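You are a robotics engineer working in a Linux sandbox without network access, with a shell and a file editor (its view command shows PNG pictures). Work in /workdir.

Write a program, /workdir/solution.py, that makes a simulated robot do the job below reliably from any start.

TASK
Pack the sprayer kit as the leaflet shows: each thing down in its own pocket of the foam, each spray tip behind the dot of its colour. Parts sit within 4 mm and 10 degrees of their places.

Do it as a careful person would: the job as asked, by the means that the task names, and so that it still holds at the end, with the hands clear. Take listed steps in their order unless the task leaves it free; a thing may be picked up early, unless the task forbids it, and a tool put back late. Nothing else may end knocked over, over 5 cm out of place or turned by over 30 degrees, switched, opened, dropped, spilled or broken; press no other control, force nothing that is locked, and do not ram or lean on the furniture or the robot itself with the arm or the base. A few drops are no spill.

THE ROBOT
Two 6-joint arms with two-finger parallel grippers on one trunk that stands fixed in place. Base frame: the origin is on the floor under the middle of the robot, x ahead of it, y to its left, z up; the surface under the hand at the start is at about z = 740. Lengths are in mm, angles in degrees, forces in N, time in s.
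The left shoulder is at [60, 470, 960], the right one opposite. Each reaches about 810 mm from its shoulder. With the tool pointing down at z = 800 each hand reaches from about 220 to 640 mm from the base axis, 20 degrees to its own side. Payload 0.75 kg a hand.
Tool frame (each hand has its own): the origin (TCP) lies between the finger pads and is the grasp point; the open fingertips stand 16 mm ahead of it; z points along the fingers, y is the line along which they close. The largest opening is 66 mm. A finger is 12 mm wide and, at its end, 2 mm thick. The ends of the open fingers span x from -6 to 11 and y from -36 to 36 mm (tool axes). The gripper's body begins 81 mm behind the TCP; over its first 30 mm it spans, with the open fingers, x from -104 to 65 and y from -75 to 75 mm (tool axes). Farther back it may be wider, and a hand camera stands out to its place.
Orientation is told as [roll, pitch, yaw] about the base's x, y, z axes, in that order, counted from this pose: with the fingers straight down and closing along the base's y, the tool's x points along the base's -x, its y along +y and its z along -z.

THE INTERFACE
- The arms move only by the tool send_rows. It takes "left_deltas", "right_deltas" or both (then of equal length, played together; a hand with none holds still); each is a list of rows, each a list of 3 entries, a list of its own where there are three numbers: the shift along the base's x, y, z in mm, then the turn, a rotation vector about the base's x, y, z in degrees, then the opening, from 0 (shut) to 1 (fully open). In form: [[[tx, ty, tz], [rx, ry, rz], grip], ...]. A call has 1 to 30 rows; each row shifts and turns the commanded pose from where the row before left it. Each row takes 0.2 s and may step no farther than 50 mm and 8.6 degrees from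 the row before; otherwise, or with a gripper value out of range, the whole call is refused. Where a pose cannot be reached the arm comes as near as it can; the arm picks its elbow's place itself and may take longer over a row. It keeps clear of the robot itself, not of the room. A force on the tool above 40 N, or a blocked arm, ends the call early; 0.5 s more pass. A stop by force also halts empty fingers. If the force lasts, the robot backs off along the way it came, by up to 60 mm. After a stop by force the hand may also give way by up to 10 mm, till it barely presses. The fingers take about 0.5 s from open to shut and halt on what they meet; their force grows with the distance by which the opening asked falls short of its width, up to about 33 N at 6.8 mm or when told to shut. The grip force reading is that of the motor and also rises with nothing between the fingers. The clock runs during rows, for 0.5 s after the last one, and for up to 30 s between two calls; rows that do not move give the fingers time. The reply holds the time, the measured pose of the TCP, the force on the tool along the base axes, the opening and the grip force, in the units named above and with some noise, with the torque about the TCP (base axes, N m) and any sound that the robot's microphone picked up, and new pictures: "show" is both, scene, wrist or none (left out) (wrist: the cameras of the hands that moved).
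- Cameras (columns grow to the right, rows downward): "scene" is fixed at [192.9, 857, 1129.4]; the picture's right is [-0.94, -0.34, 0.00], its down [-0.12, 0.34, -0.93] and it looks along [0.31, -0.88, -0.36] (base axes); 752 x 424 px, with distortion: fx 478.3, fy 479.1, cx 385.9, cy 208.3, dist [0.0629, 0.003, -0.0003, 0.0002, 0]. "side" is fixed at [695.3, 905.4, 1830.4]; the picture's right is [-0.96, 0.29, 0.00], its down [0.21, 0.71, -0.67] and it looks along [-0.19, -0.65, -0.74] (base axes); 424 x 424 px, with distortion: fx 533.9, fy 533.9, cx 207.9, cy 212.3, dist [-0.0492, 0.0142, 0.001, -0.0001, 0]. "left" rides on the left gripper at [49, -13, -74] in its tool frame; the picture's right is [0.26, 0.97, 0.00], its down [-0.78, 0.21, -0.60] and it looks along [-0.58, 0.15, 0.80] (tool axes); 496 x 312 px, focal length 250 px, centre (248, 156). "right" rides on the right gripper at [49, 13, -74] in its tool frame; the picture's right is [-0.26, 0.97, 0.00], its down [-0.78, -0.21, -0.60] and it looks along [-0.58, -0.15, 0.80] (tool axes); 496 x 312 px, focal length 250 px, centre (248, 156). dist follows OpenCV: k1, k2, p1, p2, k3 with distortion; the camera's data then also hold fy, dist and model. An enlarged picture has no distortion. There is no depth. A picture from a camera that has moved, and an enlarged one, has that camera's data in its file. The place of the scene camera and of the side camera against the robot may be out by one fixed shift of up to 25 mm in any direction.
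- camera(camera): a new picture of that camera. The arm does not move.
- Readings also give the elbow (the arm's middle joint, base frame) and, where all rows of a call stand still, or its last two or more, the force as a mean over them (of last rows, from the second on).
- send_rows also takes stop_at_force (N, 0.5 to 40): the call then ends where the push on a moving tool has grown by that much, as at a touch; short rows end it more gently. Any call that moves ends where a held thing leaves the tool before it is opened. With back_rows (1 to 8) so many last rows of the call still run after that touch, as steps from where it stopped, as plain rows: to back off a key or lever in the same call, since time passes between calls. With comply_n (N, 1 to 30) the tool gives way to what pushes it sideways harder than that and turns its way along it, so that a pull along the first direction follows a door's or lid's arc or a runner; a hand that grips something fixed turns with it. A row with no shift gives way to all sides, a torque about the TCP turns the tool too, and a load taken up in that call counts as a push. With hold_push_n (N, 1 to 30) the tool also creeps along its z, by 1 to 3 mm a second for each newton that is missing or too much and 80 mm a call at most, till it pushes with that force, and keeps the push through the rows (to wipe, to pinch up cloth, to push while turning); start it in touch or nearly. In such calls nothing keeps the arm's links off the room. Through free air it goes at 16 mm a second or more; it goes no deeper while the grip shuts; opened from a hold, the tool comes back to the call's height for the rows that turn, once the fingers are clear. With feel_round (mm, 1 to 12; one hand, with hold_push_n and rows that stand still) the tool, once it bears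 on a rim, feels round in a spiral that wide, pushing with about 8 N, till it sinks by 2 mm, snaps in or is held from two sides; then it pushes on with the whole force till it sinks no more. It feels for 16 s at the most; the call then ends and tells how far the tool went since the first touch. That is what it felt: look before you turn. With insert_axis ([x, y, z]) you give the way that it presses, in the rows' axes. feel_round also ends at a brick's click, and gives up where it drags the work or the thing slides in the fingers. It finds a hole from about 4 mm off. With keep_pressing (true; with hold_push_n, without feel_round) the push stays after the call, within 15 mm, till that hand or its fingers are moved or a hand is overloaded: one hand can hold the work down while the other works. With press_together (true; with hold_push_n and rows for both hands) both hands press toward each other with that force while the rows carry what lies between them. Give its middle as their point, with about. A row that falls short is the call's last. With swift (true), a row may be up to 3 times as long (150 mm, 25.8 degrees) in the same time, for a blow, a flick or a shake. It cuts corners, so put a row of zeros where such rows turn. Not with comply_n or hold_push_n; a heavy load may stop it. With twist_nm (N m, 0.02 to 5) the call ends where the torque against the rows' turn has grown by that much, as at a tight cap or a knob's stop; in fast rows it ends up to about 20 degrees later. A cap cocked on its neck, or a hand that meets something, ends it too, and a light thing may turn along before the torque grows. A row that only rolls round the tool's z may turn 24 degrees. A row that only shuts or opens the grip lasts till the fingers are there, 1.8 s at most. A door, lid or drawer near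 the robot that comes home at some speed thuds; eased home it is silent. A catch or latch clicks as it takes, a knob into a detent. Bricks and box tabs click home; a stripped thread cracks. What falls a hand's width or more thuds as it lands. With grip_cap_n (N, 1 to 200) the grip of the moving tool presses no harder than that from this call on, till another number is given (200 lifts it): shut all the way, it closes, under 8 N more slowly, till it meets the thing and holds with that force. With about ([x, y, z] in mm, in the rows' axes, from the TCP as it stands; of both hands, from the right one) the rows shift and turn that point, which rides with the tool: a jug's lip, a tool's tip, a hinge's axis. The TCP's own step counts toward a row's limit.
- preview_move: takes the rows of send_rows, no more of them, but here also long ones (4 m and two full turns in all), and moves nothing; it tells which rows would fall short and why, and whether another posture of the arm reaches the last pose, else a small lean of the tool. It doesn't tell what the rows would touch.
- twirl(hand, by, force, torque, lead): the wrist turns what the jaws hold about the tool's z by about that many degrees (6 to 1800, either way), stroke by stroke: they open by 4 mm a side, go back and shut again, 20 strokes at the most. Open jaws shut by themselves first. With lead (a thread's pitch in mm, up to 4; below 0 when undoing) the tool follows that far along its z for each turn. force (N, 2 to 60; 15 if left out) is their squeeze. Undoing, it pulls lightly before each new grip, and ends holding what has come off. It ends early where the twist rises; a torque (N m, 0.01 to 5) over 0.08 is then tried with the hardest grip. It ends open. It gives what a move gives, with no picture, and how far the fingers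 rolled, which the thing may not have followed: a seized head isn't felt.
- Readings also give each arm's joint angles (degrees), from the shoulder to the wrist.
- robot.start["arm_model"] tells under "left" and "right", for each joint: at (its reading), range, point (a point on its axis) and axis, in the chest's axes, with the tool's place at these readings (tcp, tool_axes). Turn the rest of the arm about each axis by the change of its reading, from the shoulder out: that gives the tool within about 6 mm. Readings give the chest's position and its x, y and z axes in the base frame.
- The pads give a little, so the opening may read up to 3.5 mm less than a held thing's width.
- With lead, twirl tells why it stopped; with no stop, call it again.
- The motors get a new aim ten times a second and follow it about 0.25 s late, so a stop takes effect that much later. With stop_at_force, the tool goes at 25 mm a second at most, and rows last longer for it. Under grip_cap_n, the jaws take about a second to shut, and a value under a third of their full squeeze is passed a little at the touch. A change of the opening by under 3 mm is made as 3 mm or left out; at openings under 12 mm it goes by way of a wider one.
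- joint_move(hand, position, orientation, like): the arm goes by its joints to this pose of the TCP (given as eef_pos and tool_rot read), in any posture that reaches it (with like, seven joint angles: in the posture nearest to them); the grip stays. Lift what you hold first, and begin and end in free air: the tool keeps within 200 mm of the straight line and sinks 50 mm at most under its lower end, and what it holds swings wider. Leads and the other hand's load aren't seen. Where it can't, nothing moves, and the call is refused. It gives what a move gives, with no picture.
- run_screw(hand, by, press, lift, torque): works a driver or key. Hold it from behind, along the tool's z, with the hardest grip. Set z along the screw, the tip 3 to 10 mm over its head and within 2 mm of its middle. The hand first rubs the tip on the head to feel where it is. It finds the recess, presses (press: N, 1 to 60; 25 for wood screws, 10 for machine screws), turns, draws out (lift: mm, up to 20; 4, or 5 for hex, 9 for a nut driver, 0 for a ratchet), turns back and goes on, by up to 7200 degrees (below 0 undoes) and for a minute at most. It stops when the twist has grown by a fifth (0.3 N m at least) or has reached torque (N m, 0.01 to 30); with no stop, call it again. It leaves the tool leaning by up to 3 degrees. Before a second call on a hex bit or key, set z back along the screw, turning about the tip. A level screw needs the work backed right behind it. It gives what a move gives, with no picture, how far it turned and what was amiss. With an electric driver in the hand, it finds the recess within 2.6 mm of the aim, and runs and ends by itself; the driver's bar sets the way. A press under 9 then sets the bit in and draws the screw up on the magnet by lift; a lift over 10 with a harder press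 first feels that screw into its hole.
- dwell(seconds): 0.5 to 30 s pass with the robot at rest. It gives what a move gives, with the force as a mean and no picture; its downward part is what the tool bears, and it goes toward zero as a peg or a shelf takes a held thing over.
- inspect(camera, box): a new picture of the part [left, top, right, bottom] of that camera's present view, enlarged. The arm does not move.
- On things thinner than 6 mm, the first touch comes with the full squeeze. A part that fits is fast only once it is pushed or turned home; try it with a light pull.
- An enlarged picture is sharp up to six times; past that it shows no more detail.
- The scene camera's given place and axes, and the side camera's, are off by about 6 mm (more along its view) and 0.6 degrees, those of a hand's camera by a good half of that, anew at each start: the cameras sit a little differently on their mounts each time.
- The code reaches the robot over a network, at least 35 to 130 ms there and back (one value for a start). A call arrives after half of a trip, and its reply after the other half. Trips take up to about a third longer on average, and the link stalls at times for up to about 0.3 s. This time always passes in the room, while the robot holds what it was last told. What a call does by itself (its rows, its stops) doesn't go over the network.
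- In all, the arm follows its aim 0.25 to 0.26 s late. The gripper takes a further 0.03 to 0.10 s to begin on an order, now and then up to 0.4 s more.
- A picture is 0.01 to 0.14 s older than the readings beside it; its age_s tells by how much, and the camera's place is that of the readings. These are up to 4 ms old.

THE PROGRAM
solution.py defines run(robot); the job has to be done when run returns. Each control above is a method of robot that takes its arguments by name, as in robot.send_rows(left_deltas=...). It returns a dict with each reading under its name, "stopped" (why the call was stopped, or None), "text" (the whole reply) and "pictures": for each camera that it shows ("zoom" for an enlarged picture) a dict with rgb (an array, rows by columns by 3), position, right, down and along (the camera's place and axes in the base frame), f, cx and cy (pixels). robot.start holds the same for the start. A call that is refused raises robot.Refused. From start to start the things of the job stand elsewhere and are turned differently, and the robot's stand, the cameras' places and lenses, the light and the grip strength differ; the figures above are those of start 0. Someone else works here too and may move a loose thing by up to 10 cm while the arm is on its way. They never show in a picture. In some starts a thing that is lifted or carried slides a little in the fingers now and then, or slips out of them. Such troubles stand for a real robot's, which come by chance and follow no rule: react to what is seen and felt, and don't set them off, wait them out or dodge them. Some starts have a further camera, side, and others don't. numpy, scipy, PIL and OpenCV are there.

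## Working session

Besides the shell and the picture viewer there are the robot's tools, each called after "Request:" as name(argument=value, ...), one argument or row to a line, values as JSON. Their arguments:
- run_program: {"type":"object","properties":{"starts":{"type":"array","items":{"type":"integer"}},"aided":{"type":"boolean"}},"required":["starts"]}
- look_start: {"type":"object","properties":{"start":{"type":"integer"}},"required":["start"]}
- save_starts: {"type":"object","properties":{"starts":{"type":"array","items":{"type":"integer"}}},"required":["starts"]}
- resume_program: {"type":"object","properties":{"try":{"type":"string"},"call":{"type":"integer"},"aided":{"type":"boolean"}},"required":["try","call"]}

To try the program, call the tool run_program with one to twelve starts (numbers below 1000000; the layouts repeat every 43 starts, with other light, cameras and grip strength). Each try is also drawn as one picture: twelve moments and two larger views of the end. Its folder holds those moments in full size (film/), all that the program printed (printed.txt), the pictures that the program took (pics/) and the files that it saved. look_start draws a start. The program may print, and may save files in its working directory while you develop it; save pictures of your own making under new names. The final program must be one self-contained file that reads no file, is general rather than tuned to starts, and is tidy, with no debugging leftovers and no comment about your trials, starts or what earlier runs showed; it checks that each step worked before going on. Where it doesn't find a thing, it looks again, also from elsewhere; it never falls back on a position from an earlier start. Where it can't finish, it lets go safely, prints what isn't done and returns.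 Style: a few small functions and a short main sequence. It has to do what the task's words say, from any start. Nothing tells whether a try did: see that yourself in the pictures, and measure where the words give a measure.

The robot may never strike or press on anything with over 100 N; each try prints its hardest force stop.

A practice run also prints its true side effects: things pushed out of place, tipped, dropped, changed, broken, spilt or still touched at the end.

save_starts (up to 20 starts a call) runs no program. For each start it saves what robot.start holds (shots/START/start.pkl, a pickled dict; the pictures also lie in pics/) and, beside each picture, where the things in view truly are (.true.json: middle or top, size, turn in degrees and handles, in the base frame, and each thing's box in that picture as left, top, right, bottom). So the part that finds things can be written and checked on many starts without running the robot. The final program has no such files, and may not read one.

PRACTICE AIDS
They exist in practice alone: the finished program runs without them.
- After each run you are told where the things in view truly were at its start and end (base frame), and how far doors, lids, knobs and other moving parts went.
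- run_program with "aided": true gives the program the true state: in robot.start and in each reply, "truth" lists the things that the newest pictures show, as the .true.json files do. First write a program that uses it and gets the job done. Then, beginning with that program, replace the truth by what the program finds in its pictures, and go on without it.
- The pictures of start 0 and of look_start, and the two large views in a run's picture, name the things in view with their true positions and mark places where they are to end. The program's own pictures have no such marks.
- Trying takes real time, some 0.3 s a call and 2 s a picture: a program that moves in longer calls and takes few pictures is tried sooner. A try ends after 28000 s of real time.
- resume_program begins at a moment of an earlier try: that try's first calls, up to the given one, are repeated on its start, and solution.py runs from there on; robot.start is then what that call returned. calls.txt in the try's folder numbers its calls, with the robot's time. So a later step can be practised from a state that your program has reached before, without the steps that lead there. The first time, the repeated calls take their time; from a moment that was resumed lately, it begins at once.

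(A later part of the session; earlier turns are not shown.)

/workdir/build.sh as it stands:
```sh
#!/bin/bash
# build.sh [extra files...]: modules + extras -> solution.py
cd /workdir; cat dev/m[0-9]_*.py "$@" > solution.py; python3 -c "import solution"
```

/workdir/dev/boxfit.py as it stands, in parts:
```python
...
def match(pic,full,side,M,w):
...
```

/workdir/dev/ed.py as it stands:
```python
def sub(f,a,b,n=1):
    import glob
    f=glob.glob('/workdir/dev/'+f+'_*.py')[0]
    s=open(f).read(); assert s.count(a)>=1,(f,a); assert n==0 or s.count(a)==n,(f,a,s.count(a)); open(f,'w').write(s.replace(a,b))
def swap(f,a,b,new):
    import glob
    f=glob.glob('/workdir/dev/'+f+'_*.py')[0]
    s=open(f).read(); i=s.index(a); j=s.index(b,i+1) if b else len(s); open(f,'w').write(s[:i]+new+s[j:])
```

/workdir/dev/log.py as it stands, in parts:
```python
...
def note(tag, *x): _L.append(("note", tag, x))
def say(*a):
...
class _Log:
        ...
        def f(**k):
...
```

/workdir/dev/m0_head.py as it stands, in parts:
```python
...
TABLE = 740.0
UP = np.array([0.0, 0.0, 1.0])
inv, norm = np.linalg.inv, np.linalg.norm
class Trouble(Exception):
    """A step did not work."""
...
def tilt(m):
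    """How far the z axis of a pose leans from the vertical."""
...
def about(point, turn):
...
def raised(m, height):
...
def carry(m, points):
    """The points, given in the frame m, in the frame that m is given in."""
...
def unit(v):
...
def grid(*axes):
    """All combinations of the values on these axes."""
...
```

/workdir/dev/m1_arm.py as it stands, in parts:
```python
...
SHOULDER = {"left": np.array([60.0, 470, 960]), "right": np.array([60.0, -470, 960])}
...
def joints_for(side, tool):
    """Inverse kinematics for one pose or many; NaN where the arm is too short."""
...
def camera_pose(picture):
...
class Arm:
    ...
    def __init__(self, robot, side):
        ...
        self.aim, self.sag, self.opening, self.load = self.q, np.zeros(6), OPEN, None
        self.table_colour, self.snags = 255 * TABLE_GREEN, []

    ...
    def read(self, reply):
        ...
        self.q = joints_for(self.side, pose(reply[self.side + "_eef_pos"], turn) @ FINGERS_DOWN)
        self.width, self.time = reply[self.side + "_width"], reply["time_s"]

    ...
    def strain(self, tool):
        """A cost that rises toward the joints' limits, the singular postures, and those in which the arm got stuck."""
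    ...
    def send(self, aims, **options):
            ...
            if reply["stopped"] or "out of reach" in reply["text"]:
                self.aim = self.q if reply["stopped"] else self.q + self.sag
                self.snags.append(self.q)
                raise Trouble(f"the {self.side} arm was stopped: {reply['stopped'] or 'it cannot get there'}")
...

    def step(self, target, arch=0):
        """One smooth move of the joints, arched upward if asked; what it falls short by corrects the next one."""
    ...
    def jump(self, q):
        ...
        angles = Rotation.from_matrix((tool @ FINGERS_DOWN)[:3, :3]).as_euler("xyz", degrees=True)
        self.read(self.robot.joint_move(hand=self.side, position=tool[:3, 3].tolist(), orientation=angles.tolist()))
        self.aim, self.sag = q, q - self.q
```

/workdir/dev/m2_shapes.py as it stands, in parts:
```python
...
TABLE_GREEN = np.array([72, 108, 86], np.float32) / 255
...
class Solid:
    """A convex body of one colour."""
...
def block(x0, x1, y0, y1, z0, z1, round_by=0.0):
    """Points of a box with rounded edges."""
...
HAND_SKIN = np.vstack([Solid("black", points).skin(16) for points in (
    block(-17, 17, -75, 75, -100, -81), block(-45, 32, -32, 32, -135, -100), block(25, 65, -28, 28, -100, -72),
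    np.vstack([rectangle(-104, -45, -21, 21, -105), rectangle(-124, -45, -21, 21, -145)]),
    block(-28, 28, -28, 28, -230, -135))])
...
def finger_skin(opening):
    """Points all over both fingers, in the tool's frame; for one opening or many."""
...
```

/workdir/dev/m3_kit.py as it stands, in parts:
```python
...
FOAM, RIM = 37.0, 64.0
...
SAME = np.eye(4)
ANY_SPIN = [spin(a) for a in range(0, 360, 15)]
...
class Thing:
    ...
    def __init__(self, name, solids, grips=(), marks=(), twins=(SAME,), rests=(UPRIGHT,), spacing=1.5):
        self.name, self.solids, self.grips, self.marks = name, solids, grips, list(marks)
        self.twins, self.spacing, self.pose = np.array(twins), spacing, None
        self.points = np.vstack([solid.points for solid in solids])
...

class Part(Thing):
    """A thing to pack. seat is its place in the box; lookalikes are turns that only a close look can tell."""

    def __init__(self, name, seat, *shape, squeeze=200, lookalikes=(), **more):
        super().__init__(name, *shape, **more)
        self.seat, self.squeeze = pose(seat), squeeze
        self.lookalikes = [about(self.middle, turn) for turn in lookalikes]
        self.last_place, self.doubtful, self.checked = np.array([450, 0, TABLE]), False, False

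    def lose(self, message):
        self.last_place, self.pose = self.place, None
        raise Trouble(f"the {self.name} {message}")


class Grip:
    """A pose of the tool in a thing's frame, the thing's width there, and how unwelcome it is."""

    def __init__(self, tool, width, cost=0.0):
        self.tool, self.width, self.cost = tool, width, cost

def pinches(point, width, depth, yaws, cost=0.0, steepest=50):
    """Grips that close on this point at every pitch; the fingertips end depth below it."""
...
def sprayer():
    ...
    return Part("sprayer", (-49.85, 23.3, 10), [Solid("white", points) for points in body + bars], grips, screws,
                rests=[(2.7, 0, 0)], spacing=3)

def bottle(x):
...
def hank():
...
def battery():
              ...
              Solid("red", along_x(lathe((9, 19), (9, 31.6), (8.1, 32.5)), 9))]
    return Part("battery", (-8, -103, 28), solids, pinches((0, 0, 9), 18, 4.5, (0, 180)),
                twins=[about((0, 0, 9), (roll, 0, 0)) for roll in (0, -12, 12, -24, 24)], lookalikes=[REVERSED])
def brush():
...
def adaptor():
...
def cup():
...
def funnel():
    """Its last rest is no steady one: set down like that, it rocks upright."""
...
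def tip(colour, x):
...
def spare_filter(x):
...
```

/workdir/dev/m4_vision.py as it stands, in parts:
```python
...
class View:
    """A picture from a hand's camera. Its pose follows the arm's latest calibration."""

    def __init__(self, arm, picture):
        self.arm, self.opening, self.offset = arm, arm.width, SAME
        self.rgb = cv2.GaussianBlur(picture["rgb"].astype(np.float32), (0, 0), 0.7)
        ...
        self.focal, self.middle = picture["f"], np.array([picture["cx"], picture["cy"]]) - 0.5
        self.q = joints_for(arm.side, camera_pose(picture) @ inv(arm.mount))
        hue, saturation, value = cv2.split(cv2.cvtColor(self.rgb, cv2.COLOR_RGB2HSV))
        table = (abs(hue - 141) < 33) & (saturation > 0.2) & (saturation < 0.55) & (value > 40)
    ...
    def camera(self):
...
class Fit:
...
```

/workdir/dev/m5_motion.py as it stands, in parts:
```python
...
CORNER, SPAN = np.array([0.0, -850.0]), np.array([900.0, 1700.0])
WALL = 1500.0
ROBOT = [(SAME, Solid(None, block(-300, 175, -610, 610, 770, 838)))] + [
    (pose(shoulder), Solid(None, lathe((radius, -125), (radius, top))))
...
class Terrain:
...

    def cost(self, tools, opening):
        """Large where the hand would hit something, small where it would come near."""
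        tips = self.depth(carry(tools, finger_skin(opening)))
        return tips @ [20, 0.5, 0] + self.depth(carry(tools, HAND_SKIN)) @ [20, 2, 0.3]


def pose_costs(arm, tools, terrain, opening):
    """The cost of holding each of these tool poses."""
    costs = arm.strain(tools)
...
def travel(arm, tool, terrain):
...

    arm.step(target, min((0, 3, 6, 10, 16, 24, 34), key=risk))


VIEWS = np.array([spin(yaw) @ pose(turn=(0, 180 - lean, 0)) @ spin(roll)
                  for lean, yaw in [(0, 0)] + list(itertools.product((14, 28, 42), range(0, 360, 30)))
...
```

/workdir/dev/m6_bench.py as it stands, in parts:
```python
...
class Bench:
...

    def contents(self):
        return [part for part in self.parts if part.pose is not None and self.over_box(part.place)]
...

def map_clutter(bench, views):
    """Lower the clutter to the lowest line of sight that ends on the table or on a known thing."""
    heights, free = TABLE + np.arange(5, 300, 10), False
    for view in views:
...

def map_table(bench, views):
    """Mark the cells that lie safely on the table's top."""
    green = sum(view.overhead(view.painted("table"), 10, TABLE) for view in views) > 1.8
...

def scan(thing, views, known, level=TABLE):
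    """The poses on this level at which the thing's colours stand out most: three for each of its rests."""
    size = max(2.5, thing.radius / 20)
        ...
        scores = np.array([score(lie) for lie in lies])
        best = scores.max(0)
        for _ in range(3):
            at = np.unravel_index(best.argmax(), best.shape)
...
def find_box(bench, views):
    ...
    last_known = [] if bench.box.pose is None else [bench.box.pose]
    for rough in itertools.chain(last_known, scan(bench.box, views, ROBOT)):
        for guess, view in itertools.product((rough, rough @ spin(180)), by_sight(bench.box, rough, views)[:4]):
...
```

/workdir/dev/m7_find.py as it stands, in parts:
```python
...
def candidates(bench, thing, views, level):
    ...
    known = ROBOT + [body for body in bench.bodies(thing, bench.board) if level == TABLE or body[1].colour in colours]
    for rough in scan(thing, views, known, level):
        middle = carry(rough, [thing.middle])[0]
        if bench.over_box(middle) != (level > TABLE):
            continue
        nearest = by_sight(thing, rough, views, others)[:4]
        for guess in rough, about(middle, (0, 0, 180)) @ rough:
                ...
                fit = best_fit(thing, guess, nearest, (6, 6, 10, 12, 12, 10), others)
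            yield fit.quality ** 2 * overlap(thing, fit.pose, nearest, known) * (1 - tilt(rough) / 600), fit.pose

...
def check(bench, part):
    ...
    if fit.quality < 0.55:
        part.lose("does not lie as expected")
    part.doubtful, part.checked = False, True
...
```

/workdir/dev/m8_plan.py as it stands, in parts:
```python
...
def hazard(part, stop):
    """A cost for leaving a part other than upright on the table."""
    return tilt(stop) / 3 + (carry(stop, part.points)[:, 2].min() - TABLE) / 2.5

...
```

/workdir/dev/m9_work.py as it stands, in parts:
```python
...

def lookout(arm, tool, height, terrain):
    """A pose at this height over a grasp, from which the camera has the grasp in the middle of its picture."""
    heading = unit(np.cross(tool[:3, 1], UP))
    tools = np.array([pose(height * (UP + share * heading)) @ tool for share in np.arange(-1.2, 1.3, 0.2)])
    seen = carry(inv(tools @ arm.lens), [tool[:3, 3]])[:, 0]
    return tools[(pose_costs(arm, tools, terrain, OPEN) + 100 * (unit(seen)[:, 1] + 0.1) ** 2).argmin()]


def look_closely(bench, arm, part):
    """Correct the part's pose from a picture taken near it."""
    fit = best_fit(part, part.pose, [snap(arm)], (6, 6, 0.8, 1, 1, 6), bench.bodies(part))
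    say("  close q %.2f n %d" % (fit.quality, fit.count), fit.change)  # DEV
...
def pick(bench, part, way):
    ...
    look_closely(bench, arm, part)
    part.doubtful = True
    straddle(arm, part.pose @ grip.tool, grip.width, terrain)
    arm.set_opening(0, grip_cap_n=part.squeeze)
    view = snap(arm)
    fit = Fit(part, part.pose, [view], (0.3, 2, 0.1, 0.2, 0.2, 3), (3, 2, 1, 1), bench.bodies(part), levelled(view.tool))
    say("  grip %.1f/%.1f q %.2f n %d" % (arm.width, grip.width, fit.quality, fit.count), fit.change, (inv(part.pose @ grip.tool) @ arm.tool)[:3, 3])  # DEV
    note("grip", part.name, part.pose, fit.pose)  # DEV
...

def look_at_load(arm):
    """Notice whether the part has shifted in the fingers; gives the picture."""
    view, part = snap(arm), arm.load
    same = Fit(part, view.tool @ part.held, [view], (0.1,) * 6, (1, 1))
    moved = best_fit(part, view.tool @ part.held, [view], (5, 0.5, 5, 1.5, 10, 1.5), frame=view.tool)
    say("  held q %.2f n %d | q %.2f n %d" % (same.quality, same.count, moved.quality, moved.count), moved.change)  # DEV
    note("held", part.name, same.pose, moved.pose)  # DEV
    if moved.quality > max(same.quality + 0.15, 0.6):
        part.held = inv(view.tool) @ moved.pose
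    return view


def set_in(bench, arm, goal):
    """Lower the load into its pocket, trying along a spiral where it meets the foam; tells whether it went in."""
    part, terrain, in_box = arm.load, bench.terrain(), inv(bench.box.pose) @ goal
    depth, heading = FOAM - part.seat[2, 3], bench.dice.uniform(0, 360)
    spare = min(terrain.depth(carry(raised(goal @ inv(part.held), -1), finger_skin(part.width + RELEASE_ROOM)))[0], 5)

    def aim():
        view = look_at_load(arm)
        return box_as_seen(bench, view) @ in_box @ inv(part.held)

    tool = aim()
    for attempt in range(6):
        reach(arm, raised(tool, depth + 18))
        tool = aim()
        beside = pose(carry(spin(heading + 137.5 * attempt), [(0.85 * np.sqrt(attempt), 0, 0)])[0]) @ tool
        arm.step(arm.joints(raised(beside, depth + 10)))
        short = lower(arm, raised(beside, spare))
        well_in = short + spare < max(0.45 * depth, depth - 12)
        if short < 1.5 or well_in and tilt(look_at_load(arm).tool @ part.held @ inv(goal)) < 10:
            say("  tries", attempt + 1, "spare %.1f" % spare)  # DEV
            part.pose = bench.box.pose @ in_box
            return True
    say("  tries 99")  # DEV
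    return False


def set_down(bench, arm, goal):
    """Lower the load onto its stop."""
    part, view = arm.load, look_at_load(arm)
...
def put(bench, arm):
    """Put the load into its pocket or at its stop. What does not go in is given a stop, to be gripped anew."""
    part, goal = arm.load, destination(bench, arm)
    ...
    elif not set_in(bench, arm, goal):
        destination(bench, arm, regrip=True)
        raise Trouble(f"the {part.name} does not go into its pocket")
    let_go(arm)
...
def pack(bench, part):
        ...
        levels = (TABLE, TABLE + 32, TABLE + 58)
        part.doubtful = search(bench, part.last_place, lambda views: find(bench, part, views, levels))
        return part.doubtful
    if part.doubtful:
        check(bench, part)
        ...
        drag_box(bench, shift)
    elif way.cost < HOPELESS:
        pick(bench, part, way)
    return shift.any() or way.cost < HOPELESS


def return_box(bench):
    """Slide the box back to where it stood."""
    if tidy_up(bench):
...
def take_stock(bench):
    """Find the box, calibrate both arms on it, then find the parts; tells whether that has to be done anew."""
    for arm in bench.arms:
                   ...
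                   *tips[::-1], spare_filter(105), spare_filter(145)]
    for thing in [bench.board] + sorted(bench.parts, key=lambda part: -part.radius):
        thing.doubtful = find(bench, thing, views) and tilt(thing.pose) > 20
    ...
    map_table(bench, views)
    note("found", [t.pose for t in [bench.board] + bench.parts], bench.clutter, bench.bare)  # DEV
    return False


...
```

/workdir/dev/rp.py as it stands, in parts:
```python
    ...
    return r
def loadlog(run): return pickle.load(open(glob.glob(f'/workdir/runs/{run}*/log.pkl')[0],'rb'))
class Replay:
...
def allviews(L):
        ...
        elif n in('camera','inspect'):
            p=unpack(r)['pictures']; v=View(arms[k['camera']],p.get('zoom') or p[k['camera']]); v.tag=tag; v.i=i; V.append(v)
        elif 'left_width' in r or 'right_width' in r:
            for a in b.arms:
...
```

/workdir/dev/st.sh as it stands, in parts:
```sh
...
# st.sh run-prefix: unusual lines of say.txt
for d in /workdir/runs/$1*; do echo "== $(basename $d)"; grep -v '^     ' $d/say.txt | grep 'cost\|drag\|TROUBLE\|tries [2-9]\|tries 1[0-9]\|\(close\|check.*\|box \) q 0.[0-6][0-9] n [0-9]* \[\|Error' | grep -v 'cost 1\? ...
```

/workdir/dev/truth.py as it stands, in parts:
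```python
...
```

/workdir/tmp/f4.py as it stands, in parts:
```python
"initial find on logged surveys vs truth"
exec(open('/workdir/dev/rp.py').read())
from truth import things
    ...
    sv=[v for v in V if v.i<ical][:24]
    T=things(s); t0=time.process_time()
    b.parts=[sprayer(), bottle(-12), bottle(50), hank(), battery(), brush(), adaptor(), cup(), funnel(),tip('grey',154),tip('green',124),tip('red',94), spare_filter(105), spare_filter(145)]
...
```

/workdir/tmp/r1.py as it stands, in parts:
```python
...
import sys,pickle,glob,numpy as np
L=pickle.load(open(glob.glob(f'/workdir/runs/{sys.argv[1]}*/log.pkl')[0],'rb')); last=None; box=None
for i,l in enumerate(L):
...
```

```bash
cd /workdir && cat > dev/x5.py <<'EOF'

import re
def run(robot):
    arm = Arm(robot, "left")
    for y in (200,):
      for yaw in (0, 90, 180):
        arm.jump(arm.joints(pose((340, y, 900)) @ spin(-yaw if yaw < 180 else -150) @ FINGERS_DOWN))
        now = tool_pose("left", arm.aim)
        for g in (1.0, 0.4):
          arm.opening = g * OPEN
          arm.send([arm.aim] * 6)
          for lean in (0, 25, -15):
            out = []
            for z in (755, 780, 810, 835, 855, 875):
                T = pose((330, y, z), (0, lean, 0)) @ spin(-yaw) @ FINGERS_DOWN
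                rows = [[(T - now)[:3, 3].tolist(), turn_of(T @ inv(now)).tolist(), g]] + [[[-6, 0, 0], [0, 0, 0], g]] * 29
                t = robot.preview_move(left_deltas=rows)["text"]
                m = re.search(r"row (\d+): ([^;]*); short by ([\d.]+)", t)
                out.append("%4.0f%s" % (330 - 6 * (int(m[1]) - 1) + float(m[3]), "" if "body" in m[2] else "?") if m else " -- ")
            print("y", y, "yaw", yaw, "g", g, "lean", lean, *out)
    print(t[:600])
EOF
cat dev/m[0-2]_*.py dev/x5.py > solution.py; python3 -c "import solution"
```

```text
(no output)
```

Request:
run_program(
  starts=[8],
  aided=true,
)

```text
start 8: the program ran to its end; ended at 32 s after 117 calls; force stops 0; side effects: none; picture: runs/029_start8/film.png
truly, at the start (base frame, mm): kit box middle [389.0, 19.0, 772.0], turned 82.0 degrees; cordless sprayer middle [468.0, 355.0, 764.0], turned -90.0 degrees; refill bottle middle [414.0, 287.0, 762.0], turned -75.0 degrees; refill bottle middle [287.0, 280.0, 762.0], turned -92.0 degrees; cleaning brush middle [268.0, 492.0, 748.0], turned -62.0 degrees; spare battery middle [239.0, -523.0, 749.0], turned -170.0 degrees; banded cable hank middle [305.0, 387.0, 749.0], turned -86.0 degrees; small funnel middle [487.0, -493.0, 762.0], turned 12.0 degrees; dosing cup middle [539.0, -274.0, 761.0], turned -112.0 degrees; charging adaptor middle [375.0, -443.0, 761.0], turned 127.0 degrees; spray tip middle [400.0, -280.0, 755.0], turned -108.0 degrees; spray tip middle [522.0, -398.0, 755.0], turned -76.0 degrees; spray tip middle [421.0, -213.0, 755.0], turned -77.0 degrees; spare filter middle [310.0, -501.0, 756.0], turned 61.0 degrees; spare filter middle [202.0, -225.0, 749.0], turned -91.0 degrees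; kitting board middle [278.0, -310.0, 746.0], turned -90.0 degrees
truly, at the end (base frame, mm): kit box middle [389.0, 19.0, 772.0], turned 82.0 degrees; cordless sprayer middle [468.0, 355.0, 764.0], turned -90.0 degrees; refill bottle middle [414.0, 287.0, 762.0], turned -75.0 degrees; refill bottle middle [287.0, 280.0, 762.0], turned -92.0 degrees; cleaning brush middle [268.0, 492.0, 748.0], turned -62.0 degrees; spare battery middle [239.0, -523.0, 749.0], turned -170.0 degrees; banded cable hank middle [305.0, 387.0, 749.0], turned -86.0 degrees; small funnel middle [487.0, -493.0, 762.0], turned 12.0 degrees; dosing cup middle [539.0, -274.0, 761.0], turned -112.0 degrees; charging adaptor middle [375.0, -443.0, 761.0], turned 127.0 degrees; spray tip middle [400.0, -280.0, 755.0], turned -108.0 degrees; spray tip middle [522.0, -398.0, 755.0], turned -76.0 degrees; spray tip middle [421.0, -213.0, 755.0], turned -77.0 degrees; spare filter middle [310.0, -501.0, 756.0], turned 61.0 degrees; spare filter middle [202.0, -225.0, 749.0], turned -91.0 degrees; kitting board middle [278.0, -310.0, 746.0], turned -90.0 degrees
y 200 yaw 0 g 1.0 lean 0  240  206  195  190  --   -- 
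y 200 yaw 0 g 1.0 lean 25  186  192  193  193  --   -- 
y 200 yaw 0 g 1.0 lean -15  262  250  203  191  --   -- 
y 200 yaw 0 g 0.4 lean 0  240  206  195  190  --   -- 
y 200 yaw 0 g 0.4 lean 25  186  192  193  193  --   -- 
y 200 yaw 0 g 0.4 lean -15  262  250  203  191  --   -- 
y 200 yaw 90 g 1.0 lean 0  252  238  231  220  --   -- 
y 200 yaw 90 g 1.0 lean 25  216  217  217  216  --   -- 
y 200 yaw 90 g 1.0 lean -15  276  270  244  227  210  -- 
y 200 yaw 90 g 0.4 lean 0  252  218  210  200  --   -- 
y 200 yaw 90 g 0.4 lean 25  198  199  200  200  173  -- 
y 200 yaw 90 g 0.4 lean -15  276  270  223  203  187  -- 
y 200 yaw 180 g 1.0 lean 0  205  205  194  185  --   -- 
y 200 yaw 180 g 1.0 lean 25  184  186  188  188  173  -- 
y 200 yaw 180 g 1.0 lean -15  316  217  204  186  --   -- 
y 200 yaw 180 g 0.4 lean 0  205  205  194  185  --   -- 
y 200 yaw 180 g 0.4 lean 25  184  186  188  188  173  -- 
y 200 yaw 180 g 0.4 lean -15  316  217  204  186  --   -- 
every row is in reach
```

```bash
cd /workdir && cat > dev/ins.py <<'EOF'
"ins.py run-prefix: insertions: shorts of each attempt, spare, and the check after"
import sys,glob,re
for d in sorted(glob.glob(f'/workdir/runs/{sys.argv[1]}*')):
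    out=[];sh=[];name=None;pend=None
    for l in open(d+'/say.txt'):
        m=re.match(r'(\w[\w ]*) (left|right) cost \d+ total \w+ lean (\d+) *(\(.stop)?',l)
        if m: name=m[1].replace('cable ','');sh=[];lean=m[3];stop=m[4]
        if l.startswith('     ('): sh.append('%.0f'%-float(re.search(r'\[ *(\S+) +(\S+) +([-\d.]+) *\]',l)[3]))
        m=re.match(r'  tries (\d+)(?: spare (\S+))?',l)
        if m: pend=f"{name}/{lean} {','.join(sh)}"; sh=[]; out.append(pend+(' FAIL' if m[1]=='99' else ''))
        m=re.match(r'  check .* q (\S+) n \d+ \[(.*)\]',l)
        if m and pend:
            z=float(m[2].split()[2]); out[-1]+=(' z%+.0f'%z if abs(z)>1.5 else '')+(' q'+m[1] if float(m[1])<0.75 else ''); pend=None
    print(d.split('/')[-1],' | '.join(out))
EOF
python3 dev/ins.py 028
```

```text
028_start3 sprayer/23 8 z+9 | sprayer/18 -0 | bottle/35 0 | bottle/25 1 | hank/35 16,16,17,16,18,16 FAIL | hank/19 2,2,3,-1 | battery/31 -1 | brush/20 1 | adaptor/25 19,-1 | cup/25 1 | funnel/25 1 | grey tip/25 -0 | green tip/25 0 | red tip/25 1 | filter/25 1 | filter/45 11,11,11,-0
028_start8 sprayer/12 8 z+9 | sprayer/13 1 | bottle/25 0 | bottle/25 -0 | hank/15 -1 | battery/37 -1 | funnel/35 16,2 | grey tip/15 1 | green tip/40 5 | red tip/35 8,-2 | filter/40 -0 | adaptor/45 1 | cup/35 1 | filter/25 0
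028_start9 sprayer/18 7 z+9 | sprayer/18 8 z+9 | sprayer/18 8 z+9 | sprayer/18 7 z+9 | sprayer/18 5 z+9 | sprayer/18 7 z+9 | sprayer/18 8 z+9 | sprayer/18 22,22,5 z+9 | sprayer/18 9 z+9 | sprayer/18 9 z+9 | sprayer/18 8 z+9 | sprayer/18 7 z+9 | sprayer/18 9 z+9 | sprayer/18 8 | bottle/25 1 | bottle/20 0 | hank/10 1 | battery/20 0 | brush/25 4,1 z+2 | adaptor/30 14,-1 | cup/25 1 | funnel/25 -1 | green tip/25 1 | red tip/25 1 | filter/25 1 | filter/25 -0
```

```bash
cd /workdir && n=$(grep -n 'cable hank left cost\|cable hank right cost' runs/028_start3/say.txt | head -1 | cut -d: -f1); sed -n "$n,+14p" runs/028_start3/say.txt | cut -c1-200; python3 - <<'EOF'
import pickle
L=pickle.load(open('/workdir/runs/028_start3/log.pkl','rb'))
print([i for i,l in enumerate(L) if l[0]=='note' and l[1]=='grip' and l[2][0]=='cable hank'])
EOF
python3 tmp/v1.py 028_start3 'cable hank' 0 12
```

```text
cable hank left cost 9 total 9 lean 35 
  close q 0.95 n 175 [-0.1  0.3 -0.2 -0.3  0.   0.7  0.2]
  close q 0.97 n 170 [-0.4  0.   0.2  0.7  0.2 -0.6  0.1]
  grip 22.7/24.0 q 0.89 n 93 [ 0.2 -0.2 -0.  -0.  -0.1  0.2  0.3] [-1.2  0.2 -0.2]
  held q 0.85 n 94 | q 0.87 n 110 [ 1.5 -0.1 -0.6 -0.  -3.   0.7 -0.4]
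  held q 0.67 n 29 | q 0.86 n 42 [  7.3   0.3 -10.    0.1 -12.    0.6   0.1]
  box  q 0.98 n 268 [ 0.6 -0.4 -0.1 -0.1 -0.   0.  -0.1]
  held q 0.76 n 35 | q 0.85 n 33 [ -4.6  -0.2   5.3   0.6 -11.6  -0.5  -0.1]
  box  q 0.98 n 129 [-0.4 -0.1 -0.1 -0.2 -0.  -0.  -0. ]
     (-1.8 -0.2 -16.4)(-1.8 1.3 -16.8)(-2.2 1.6 -16.6)(-2.8 1.5 -16.2)(-2.9 1.4 -16.3) [ -2.9   1.3 -16.4] [ 1.8  0.  -1.1]
  held q 0.76 n 35 | q 0.85 n 33 [-5.  -0.5 10.7  1.5 11.9  0.5  0.2]
  box  q 0.97 n 125 [ 0.3  0.4 -0.2 -0.2  0.   0.  -0. ]
     (-0.1 0.4 -17.4)(-0.5 0.6 -17.0)(-0.6 0.9 -17.0)(-1.2 1.4 -16.9)(-1.9 1.7 -16.4) [ -2.3   1.8 -16. ] [ 1.5 -0.  -0.6]
  held q 0.74 n 34 | q 0.88 n 36 [ -4.3  -0.3   4.5   0.1 -14.3  -0.3   0.3]
  box  q 0.95 n 122 [-0.1  0.1 -0.2 -0.2 -0.  -0.  -0. ]
[428, 580]
35
```

View /workdir/tmp/m.png

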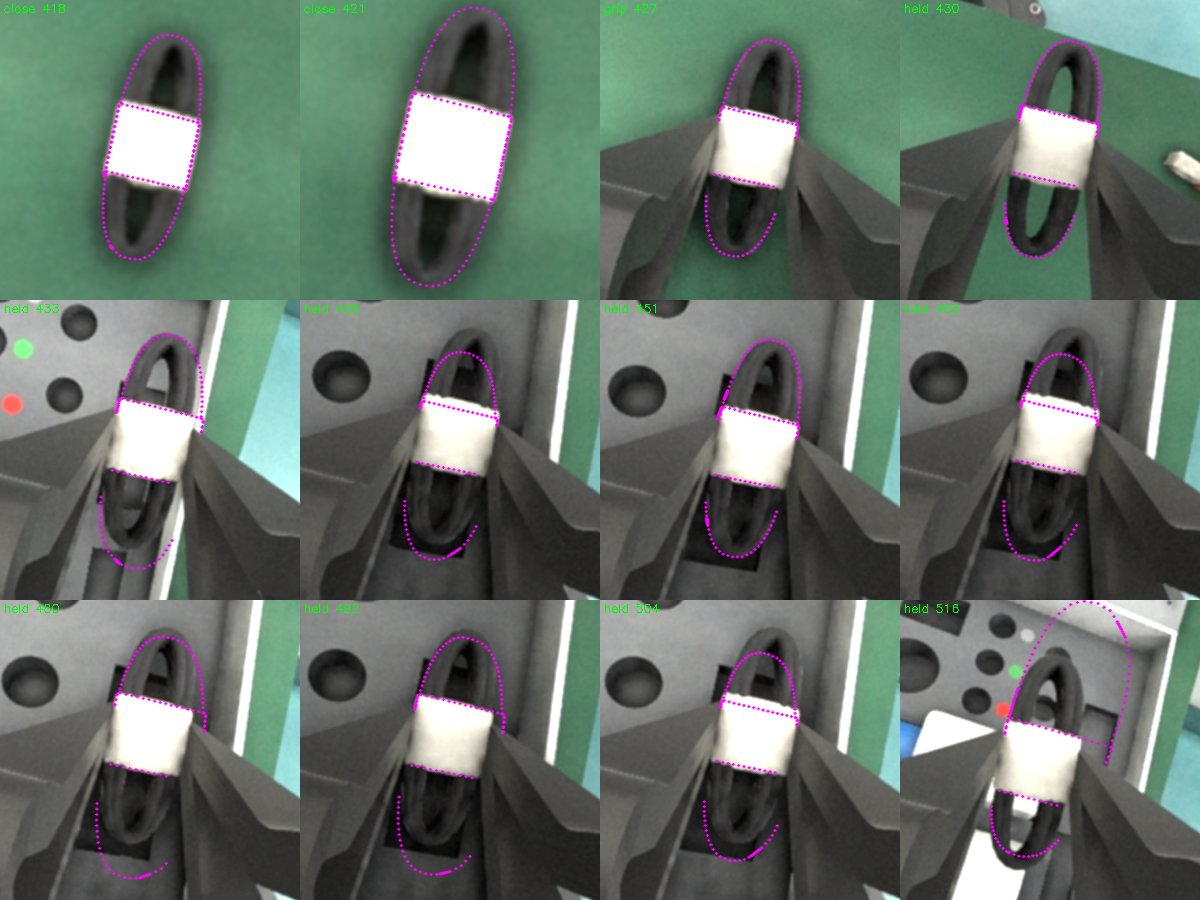

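```bash
cd /workdir && mkdir -p old/v028 && cp dev/m[0-9]_*.py old/v028/ && cat > tmp/edit.py <<'EOF'
import sys; sys.path.insert(0,'/workdir/dev')
from ed import *
# 1. views use the readings
sub('m4','''    """A picture from a hand's camera. Its pose follows the arm's latest calibration."""''',
 '''    """A picture from a hand's camera. Its pose follows from the arm's readings and latest calibration."""''')
sub('m4',"self.arm, self.opening, self.offset = arm, arm.width, SAME","self.arm, self.q, self.opening, self.offset = arm, arm.q, arm.width, SAME")
sub('m4',"        self.q = joints_for(arm.side, camera_pose(picture) @ inv(arm.mount))\n","")
# 2. resync
sub('m1',"self.table_colour, self.snags = 255 * TABLE_GREEN, []","self.table_colour, self.snags, self.adrift = 255 * TABLE_GREEN, [], False")
sub('m1','''                self.aim = self.q if reply["stopped"] else self.q + self.sag
''','''                self.aim, self.adrift = self.q if reply["stopped"] else self.q + self.sag, not reply["stopped"]
''')
sub('m1','''        self.width, self.time = reply[self.side + "_width"], reply["time_s"]''',
'''        self.width, self.posture = reply[self.side + "_width"], reply[self.side + "_joint angles"]
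        self.time = reply["time_s"]''')
sub('m1','''        self.read(self.robot.joint_move(hand=self.side, position=tool[:3, 3].tolist(), orientation=angles.tolist()))
        self.aim, self.sag = q, q - self.q''','''        self.read(self.robot.joint_move(hand=self.side, position=tool[:3, 3].tolist(), orientation=angles.tolist(),
                                        like=list(self.posture)))
        self.aim, self.sag, self.adrift = q, q - self.q, False''')
sub('m5','''    arm.step(target, min((0, 3, 6, 10, 16, 24, 34), key=risk))
''','''    arm.step(target, min((0, 3, 6, 10, 16, 24, 34), key=risk))
    if arm.adrift:
        arm.jump(target)
''')
# 3. keep-out
swap('m5',"    def cost(self, tools, opening):","def pose_costs",'''    def cost(self, tools, opening):
        """Large where the hand would hit something, small where it would come near, above all to the robot's deck."""
        tips, hand = carry(tools, finger_skin(opening)), carry(tools, HAND_SKIN)
        by_deck = sum(((DECK[0] + 16 - p[..., 0]) * (p[..., 2] < DECK[1] + 10)).max(-1).clip(0) for p in (tips, hand))
        return self.depth(tips) @ [20, 0.5, 0] + self.depth(hand) @ [20, 2, 0.3] + 2 * by_deck


''')
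sub('m5',"WALL = 1500.0\nROBOT = [(SAME, Solid(None, block(-300, 175, -610, 610, 770, 838)))]","WALL, DECK = 1500.0, (175, 838)\nROBOT = [(SAME, Solid(None, block(-300, DECK[0], -610, 610, 770, DECK[1])))]")
swap('m9',"def lookout(","def look_closely",'''def lookout(arm, tool, height, terrain):
    """A pose at this height over a grasp, from which the camera has the grasp in the middle of its picture."""
    heading = unit(np.cross(tool[:3, 1], UP))
    shifts = grid(np.arange(-1.2, 1.3, 0.2) * height, (-30, -15, 0, 15, 30)).reshape(-1, 2)
    tools = np.array([pose(height * UP + ahead * heading + aside * tool[:3, 1]) @ tool for ahead, aside in shifts])
    seen = carry(inv(tools @ arm.lens), [tool[:3, 3]])[:, 0]
    costs = pose_costs(arm, tools, terrain, OPEN) + 100 * (unit(seen)[:, 1] + 0.1) ** 2 + abs(shifts[:, 1]) / 3
    return tools[costs.argmin()]


''')
sub('m8','''    """A cost for leaving a part other than upright on the table."""
    return tilt(stop) / 3 + (carry(stop, part.points)[:, 2].min() - TABLE) / 2.5''','''    """A cost for leaving a part other than upright on the table, or close to the robot."""
    nearest, _, lowest = carry(stop, part.points).min(0)
    return tilt(stop) / 3 + (lowest - TABLE) / 2.5 + max(DECK[0] + 90 - nearest, 0) / 2''')
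# 4. parts
swap('m3',"class Part(Thing):","class Grip:",'''class Part(Thing):
    """A thing to pack. seat is its place in the box; lookalikes are turns that only a close look can tell.

    It is set in lead mm toward the box's y, and is surely in its pocket from leeway mm above its seat on."""

    def __init__(self, name, seat, *shape, squeeze=200, lookalikes=(), lead=0, leeway=None, **more):
        super().__init__(name, *shape, **more)
        self.seat, self.depth, self.squeeze, self.lead = pose(seat), FOAM - seat[2], squeeze, lead
        self.leeway = leeway or max(0.45 * self.depth, self.depth - 12)
        self.lookalikes = [about(self.middle, turn) for turn in lookalikes]
        self.last_place, self.doubtful, self.checked = np.array([450, 0, TABLE]), False, False
        self.misses, self.mirages = 0, []

    def lose(self, message):
        self.last_place, self.pose = self.place, None
        raise Trouble(f"the {self.name} {message}")


''')
sub('m3',"rests=[(2.7, 0, 0)], spacing=3)","rests=[(2.7, 0, 0)], spacing=3, lead=1.5, leeway=4.5)")
sub('m3',"pinches((0, 0, 9), 18, 4.5, (0, 180))","pinches((0, 0, 9), 18, 5.3, (0, 180))")
swap('m9',"def look_at_load(arm):","def set_down(",'''def look_at_load(arm):
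    """Notice whether the part has shifted in the fingers, if the picture can tell; gives the picture."""
    view, part = snap(arm), arm.load
    same = Fit(part, view.tool @ part.held, [view], (0.1,) * 6, (1, 1))
    moved = best_fit(part, view.tool @ part.held, [view], (5, 0.5, 5, 1.5, 10, 1.5), frame=view.tool)
    telling = moved.seen > 0.7 * len(visible_edges(part, moved.pose, view, ())[0])
    say("  held q %.2f n %d | q %.2f n %d" % (same.quality, same.count, moved.quality, moved.count), moved.change, telling)  # DEV
    note("held", part.name, same.pose, moved.pose)  # DEV
    if telling and moved.quality > max(same.quality + 0.15, 0.6):
        part.held = inv(view.tool) @ moved.pose
    return view


def examine_load(bench, arm):
    """Look at the load in front of the table, where a dark part shows, too."""
    rise(arm, LIFT)
    aside = pose((420, 0.7 * SHOULDER[arm.side][1], TABLE + 180))
    tools = aside @ np.array(ANY_SPIN) @ pose(turn=turn_of(arm.tool))
    travel(arm, tools[arm.strain(tools).argmin()], bench.terrain())
    look_at_load(arm)


def set_in(bench, arm, goal):
    """Lower the load into its pocket, trying along a spiral where it meets the foam; tells whether it went in."""
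    part, terrain, in_box = arm.load, bench.terrain(), inv(bench.box.pose) @ goal
    spare = min(terrain.depth(carry(raised(goal @ inv(part.held), -1), finger_skin(part.width + RELEASE_ROOM)))[0], 5)

    def aim():
        view, n = look_at_load(arm), part.misses % 12
        beside = spin(137.5 * n)[:3, 0] * 0.8 * np.sqrt(n) + (0, part.lead, 0)
        return box_as_seen(bench, view) @ pose(beside) @ in_box @ inv(part.held)

    tool = aim()
    for _ in range(3):
        reach(arm, raised(tool, part.depth + 18))
        tool = aim()
        arm.step(arm.joints(raised(tool, part.depth + 10)))
        short = lower(arm, raised(tool, spare))
        part.misses += 1
        if short < 1.5 or short + spare < part.leeway and tilt(look_at_load(arm).tool @ part.held @ inv(goal)) < 10:
            say("  tries", part.misses, "spare %.1f" % spare)  # DEV
            part.pose = bench.box.pose @ in_box
            return True
    say("  tries 99")  # DEV
    return False


''')
sub('m9','''        destination(bench, arm, regrip=True)
        raise''','''        examine_load(bench, arm)
        destination(bench, arm, regrip=part.misses % 6 > 4 or part.misses % 6 < 2)
        raise''')
sub('m9','''    """Put the load into its pocket or at its stop. What does not go in is given a stop, to be gripped anew."""''',
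'''    """Put the load into its pocket or at its stop. What keeps missing is given a stop, to be gripped anew."""''')
sub('m9',"destination(bench, arm, regrip=part.misses % 6 > 4 or part.misses % 6 < 2)","destination(bench, arm, regrip=part.tries // 3 % 2 == 0)")
sub('m9',"part.misses","part.tries",0); sub('m3',"self.misses, self.mirages = 0, []","self.tries = 0")
sub('m3',"self.twins, self.spacing, self.pose = np.array(twins), spacing, None","self.twins, self.spacing, self.pose, self.mirages = np.array(twins), spacing, None, []")
# 5. finding
sub('m7','''        if bench.over_box(middle) != (level > TABLE):
            continue
''','''        if bench.over_box(middle) != (level > TABLE) or not bench.on_table(middle[None]):
            continue
        trust = (1 - tilt(rough) / 600) * 0.6 ** sum(norm((middle - mirage)[:2]) < 12 for mirage in thing.mirages)
''')
sub('m7',"overlap(thing, fit.pose, nearest, known) * (1 - tilt(rough) / 600), fit.pose","overlap(thing, fit.pose, nearest, known) * trust, fit.pose")
sub('m7','''        part.lose("does not lie as expected")''','''        part.mirages.append(part.place)
        part.lose("does not lie as expected")''')
sub('m9','''        part.doubtful = search(bench, part.last_place, lambda views: find(bench, part, views, levels))
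        return part.doubtful
''','''        part.doubtful = True
        if not search(bench, part.last_place, lambda views: find(bench, part, views, levels)):
            part.mirages.clear()
            raise Trouble(f"the {part.name} is not to be seen")
        return True
''')
sub('m9','''    elif way.cost < HOPELESS:
        pick(bench, part, way)
    return shift.any() or way.cost < HOPELESS
''','''    elif way.cost < HOPELESS:
        pick(bench, part, way)
    else:
        part.doubtful = True
        raise Trouble(f"there is no hold on the {part.name}")
    return True
''')
sub('m9','''    for thing in [bench.board] + sorted(''','''    map_table(bench, views)
    for thing in [bench.board] + sorted(''')
sub('m9','''    map_clutter(bench, views)
    map_table(bench, views)
    note("found"''','''    map_clutter(bench, views)
    note("found"''')
sub('m9','''then find the parts; tells whether that has to be done anew."""''','''then find the parts."""''')
sub('m9','''bench.clutter, bench.bare)  # DEV
    return False
''','''bench.clutter, bench.bare)  # DEV
''')
EOF
python3 tmp/edit.py && python3 - <<'EOF'
s=open('/workdir/dev/rp.py').read()
s=s.replace("v.tag=tag; v.i=i; V.append(v)","v.tag=tag; v.i=i; V.append(v)\n            if OLD[0]: v.q=joints_for(v.arm.side,camera_pose(p[k['camera']])@inv(v.arm.mount))")
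s=s.replace("def loadlog(run): return","OLD=[False]\ndef loadlog(run):\n    OLD[0]=int(run[:3])<30\n    return")
open('/workdir/dev/rp.py','w').write(s)
EOF
./build.sh dev/log.py; cat > tmp/t1.py <<'EOF'
exec(open('/workdir/dev/rp.py').read())
from truth import things
ims=[]
for run in ['028_start9','028_start8','028_start3','027_start17','027_start18','026_start12','026_start16','024_start15']:
    L=loadlog(run); f=[l for l in L if l[0]=='note' and l[1]=='found'][0][2]; bare=f[2]; cl=f[1]
    im=np.dstack([bare*120,(cl>TABLE+1)*100,bare*0]).astype(np.uint8)
    for p in f[0]:
        if p is not None: c=((p[:2,3]-CORNER)/10).round().astype(int).clip(0,[89,169]); im[c[0],c[1]]=255
    ims.append(cv2.resize(im[::-1,::-1],None,fx=3,fy=3,interpolation=0))
sheet(ims,2)
EOF
python3 tmp/t1.py
```

```text
(no output)
```

View /workdir/tmp/m.png

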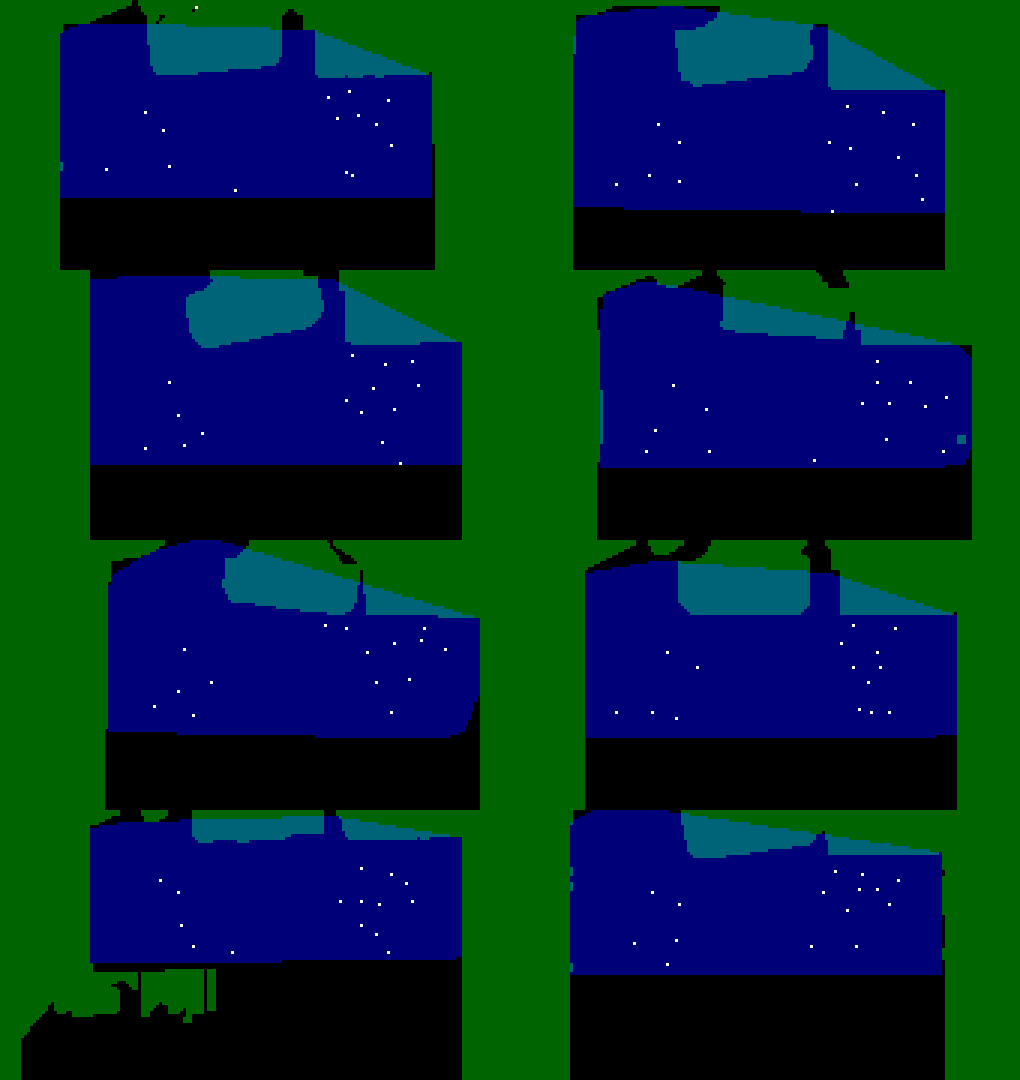

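```bash
cd /workdir && cat > tmp/edit.py <<'EOF'
import sys; sys.path.insert(0,'/workdir/dev')
from ed import *
sub('m6','''    def contents(self):''','''    def may_hold(self, in_box):
        """The cells in which a part can lie: those of the box, or those of the table around it."""
        cells = np.pad(table_cells(10), ((0, 0), (0, 0), (0, 1)))
        inside = (abs(carry(inv(self.box.pose), cells)) < self.box.points.max(0))[..., :2].all(2)
        near_table = cv2.dilate(self.bare.astype(np.uint8), np.ones((7, 7))) > 0
        return inside if in_box else ~inside & near_table & (cv2.erode(self.clutter, np.ones((7, 7))) < TABLE + 80)

    def contents(self):''')
sub('m6','''def scan(thing, views, known, level=TABLE):
    """The poses on this level at which the thing's colours stand out most: three for each of its rests."""''',
'''def scan(thing, views, known, where, level=TABLE):
    """The poses, in these cells and on this level, at which the thing's colours stand out most: three for each rest."""''')
sub('m6','''        best = scores.max(0)
''','''        best = scores.max(0) + cv2.resize(2.0 * where, cells.shape[1::-1])
''')
sub('m6',"scan(bench.box, views, ROBOT)","scan(bench.box, views, ROBOT, bench.clutter < WALL)")
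sub('m7',"scan(thing, views, known, level)","scan(thing, views, known, bench.may_hold(level > TABLE), level)")
sub('m7','''        if bench.over_box(middle) != (level > TABLE) or not bench.on_table(middle[None]):
            continue
''','')
EOF
python3 tmp/edit.py; ./build.sh dev/log.py
python3 - <<'EOF'
s=open('/workdir/tmp/f4.py').read()
s=s.replace("    T=things(s);","    map_clutter(b,sv); map_table(b,sv); T=things(s);")
open('/workdir/tmp/f4.py','w').write(s)
EOF
(python3 tmp/f4.py 028_start9 026_start1 > tmp/o1.txt 2>&1 &  python3 tmp/f4.py 028_start8 028_start3 > tmp/o2.txt 2>&1; wait); cat tmp/o1.txt tmp/o2.txt
```

```text
== 028_start9 24 0.3
bottle best 0.88 far 0.81 other rest 0.00
filter best 0.69 far 0.68 other rest 0.08
grey tip best 0.35 far 0.34 other rest 0.09
grey tip    err [2.2 1.1 0.3] tilt 0 0 dyaw -107 [0.35 0.35 0.34 0.2 ] <<<
green tip   err [5.2 1.6 0.3] tilt 0 0 dyaw -124 [0.39 0.39 0.38 0.38] <<<
cpu 72
== 026_start1 24 -0.4
bottle best 0.86 far 0.74 other rest 0.00
filter best 0.66 far 0.65 other rest 0.16
green tip   err [-0.4 -0.6  0.4] tilt 0 0 dyaw 166 [0.31 0.31 0.3  0.3 ] <<<
cpu 73
== 028_start8 24 1.2
bottle best 0.86 far 0.77 other rest 0.00
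brush best 0.60 far 0.13 other rest 0.38
filter best 0.36 far 0.00 other rest 0.24
filter      err [ 7.2 -1.7 -0. ] tilt 90 90 dyaw -90 [0.36 0.35 0.24 0.23] <<<
grey tip best 0.40 far 0.39 other rest 0.00
grey tip    err [1.5 0.  0.3] tilt 0 0 dyaw 94 [0.4  0.4  0.39 0.3 ] <<<
cpu 72
== 028_start3 24 -0.5
bottle best 0.83 far 0.82 other rest 0.00
adaptor best 0.79 far 0.02 other rest 0.65
filter best 0.67 far 0.43 other rest 0.09
filter best 0.43 far 0.23 other rest 0.35
filter      err [-2.1  1.4  7. ] tilt 90 0 dyaw 152 [0.43 0.43 0.35 0.35] <<<
cpu 73
```

```bash
cd /workdir && cat > tmp/f5.py <<'EOF'
exec(open('/workdir/dev/rp.py').read())
ims=[]
for run,idx in [(r.split(':')[0],int(r.split(':')[1])) for r in sys.argv[1:]]:
    L=loadlog(run); b,V=allviews(L); sv=V[:24]
    b.parts=[sprayer(), bottle(-12), bottle(50), hank(), battery(), brush(), adaptor(), cup(), funnel(),tip('grey',154),tip('green',124),tip('red',94), spare_filter(105), spare_filter(145)]
    f=[l for l in L if l[0]=='note' and l[1]=='found'][0][2]; b.bare=f[2]; b.clutter=f[1]
    for t,p in zip([b.board]+b.parts,f[0]): t.pose=p
    p=b.parts[idx]; p.pose=None
    F=sorted(candidates(b,p,sv,TABLE),key=lambda f:-f[0]); seen=[]
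    for m,at in F:
        c=carry(at,[p.middle])[0]
        if any(norm(c-s)<4 for s in seen) or len(seen)>1: continue
        seen.append(c); print(run,round(m,2),c,tilt(at))
        for v in by_sight(p,at,sv,b.bodies())[:3]: ims.append(show(v,p,at,half=30,size=200,text='%.2f'%m))
sheet(ims,6)
EOF
python3 tmp/f5.py 028_start9:9 028_start8:9 028_start3:13 026_start1:10
```

```text
028_start9 0.35 [ 469.98 -216.74  755.35] 0.005908042136871846
028_start9 0.34 [820.16 -73.79 748.95] 89.99707201136769
028_start8 0.4 [ 420.55 -218.62  755.34] 0.0027194715759597176
028_start8 0.39 [897.74 445.93 748.95] 89.99827710655168
028_start3 0.43 [ 247.2  -487.85  756.  ] 0.005252086693820355
028_start3 0.35 [ 247.99 -487.98  749.01] 90.00260074138582
026_start1 0.31 [ 441.38 -222.94  755.35] 0.01043277909413074
026_start1 0.16 [ 440.4  -220.14  748.94] 89.99833692876176
```

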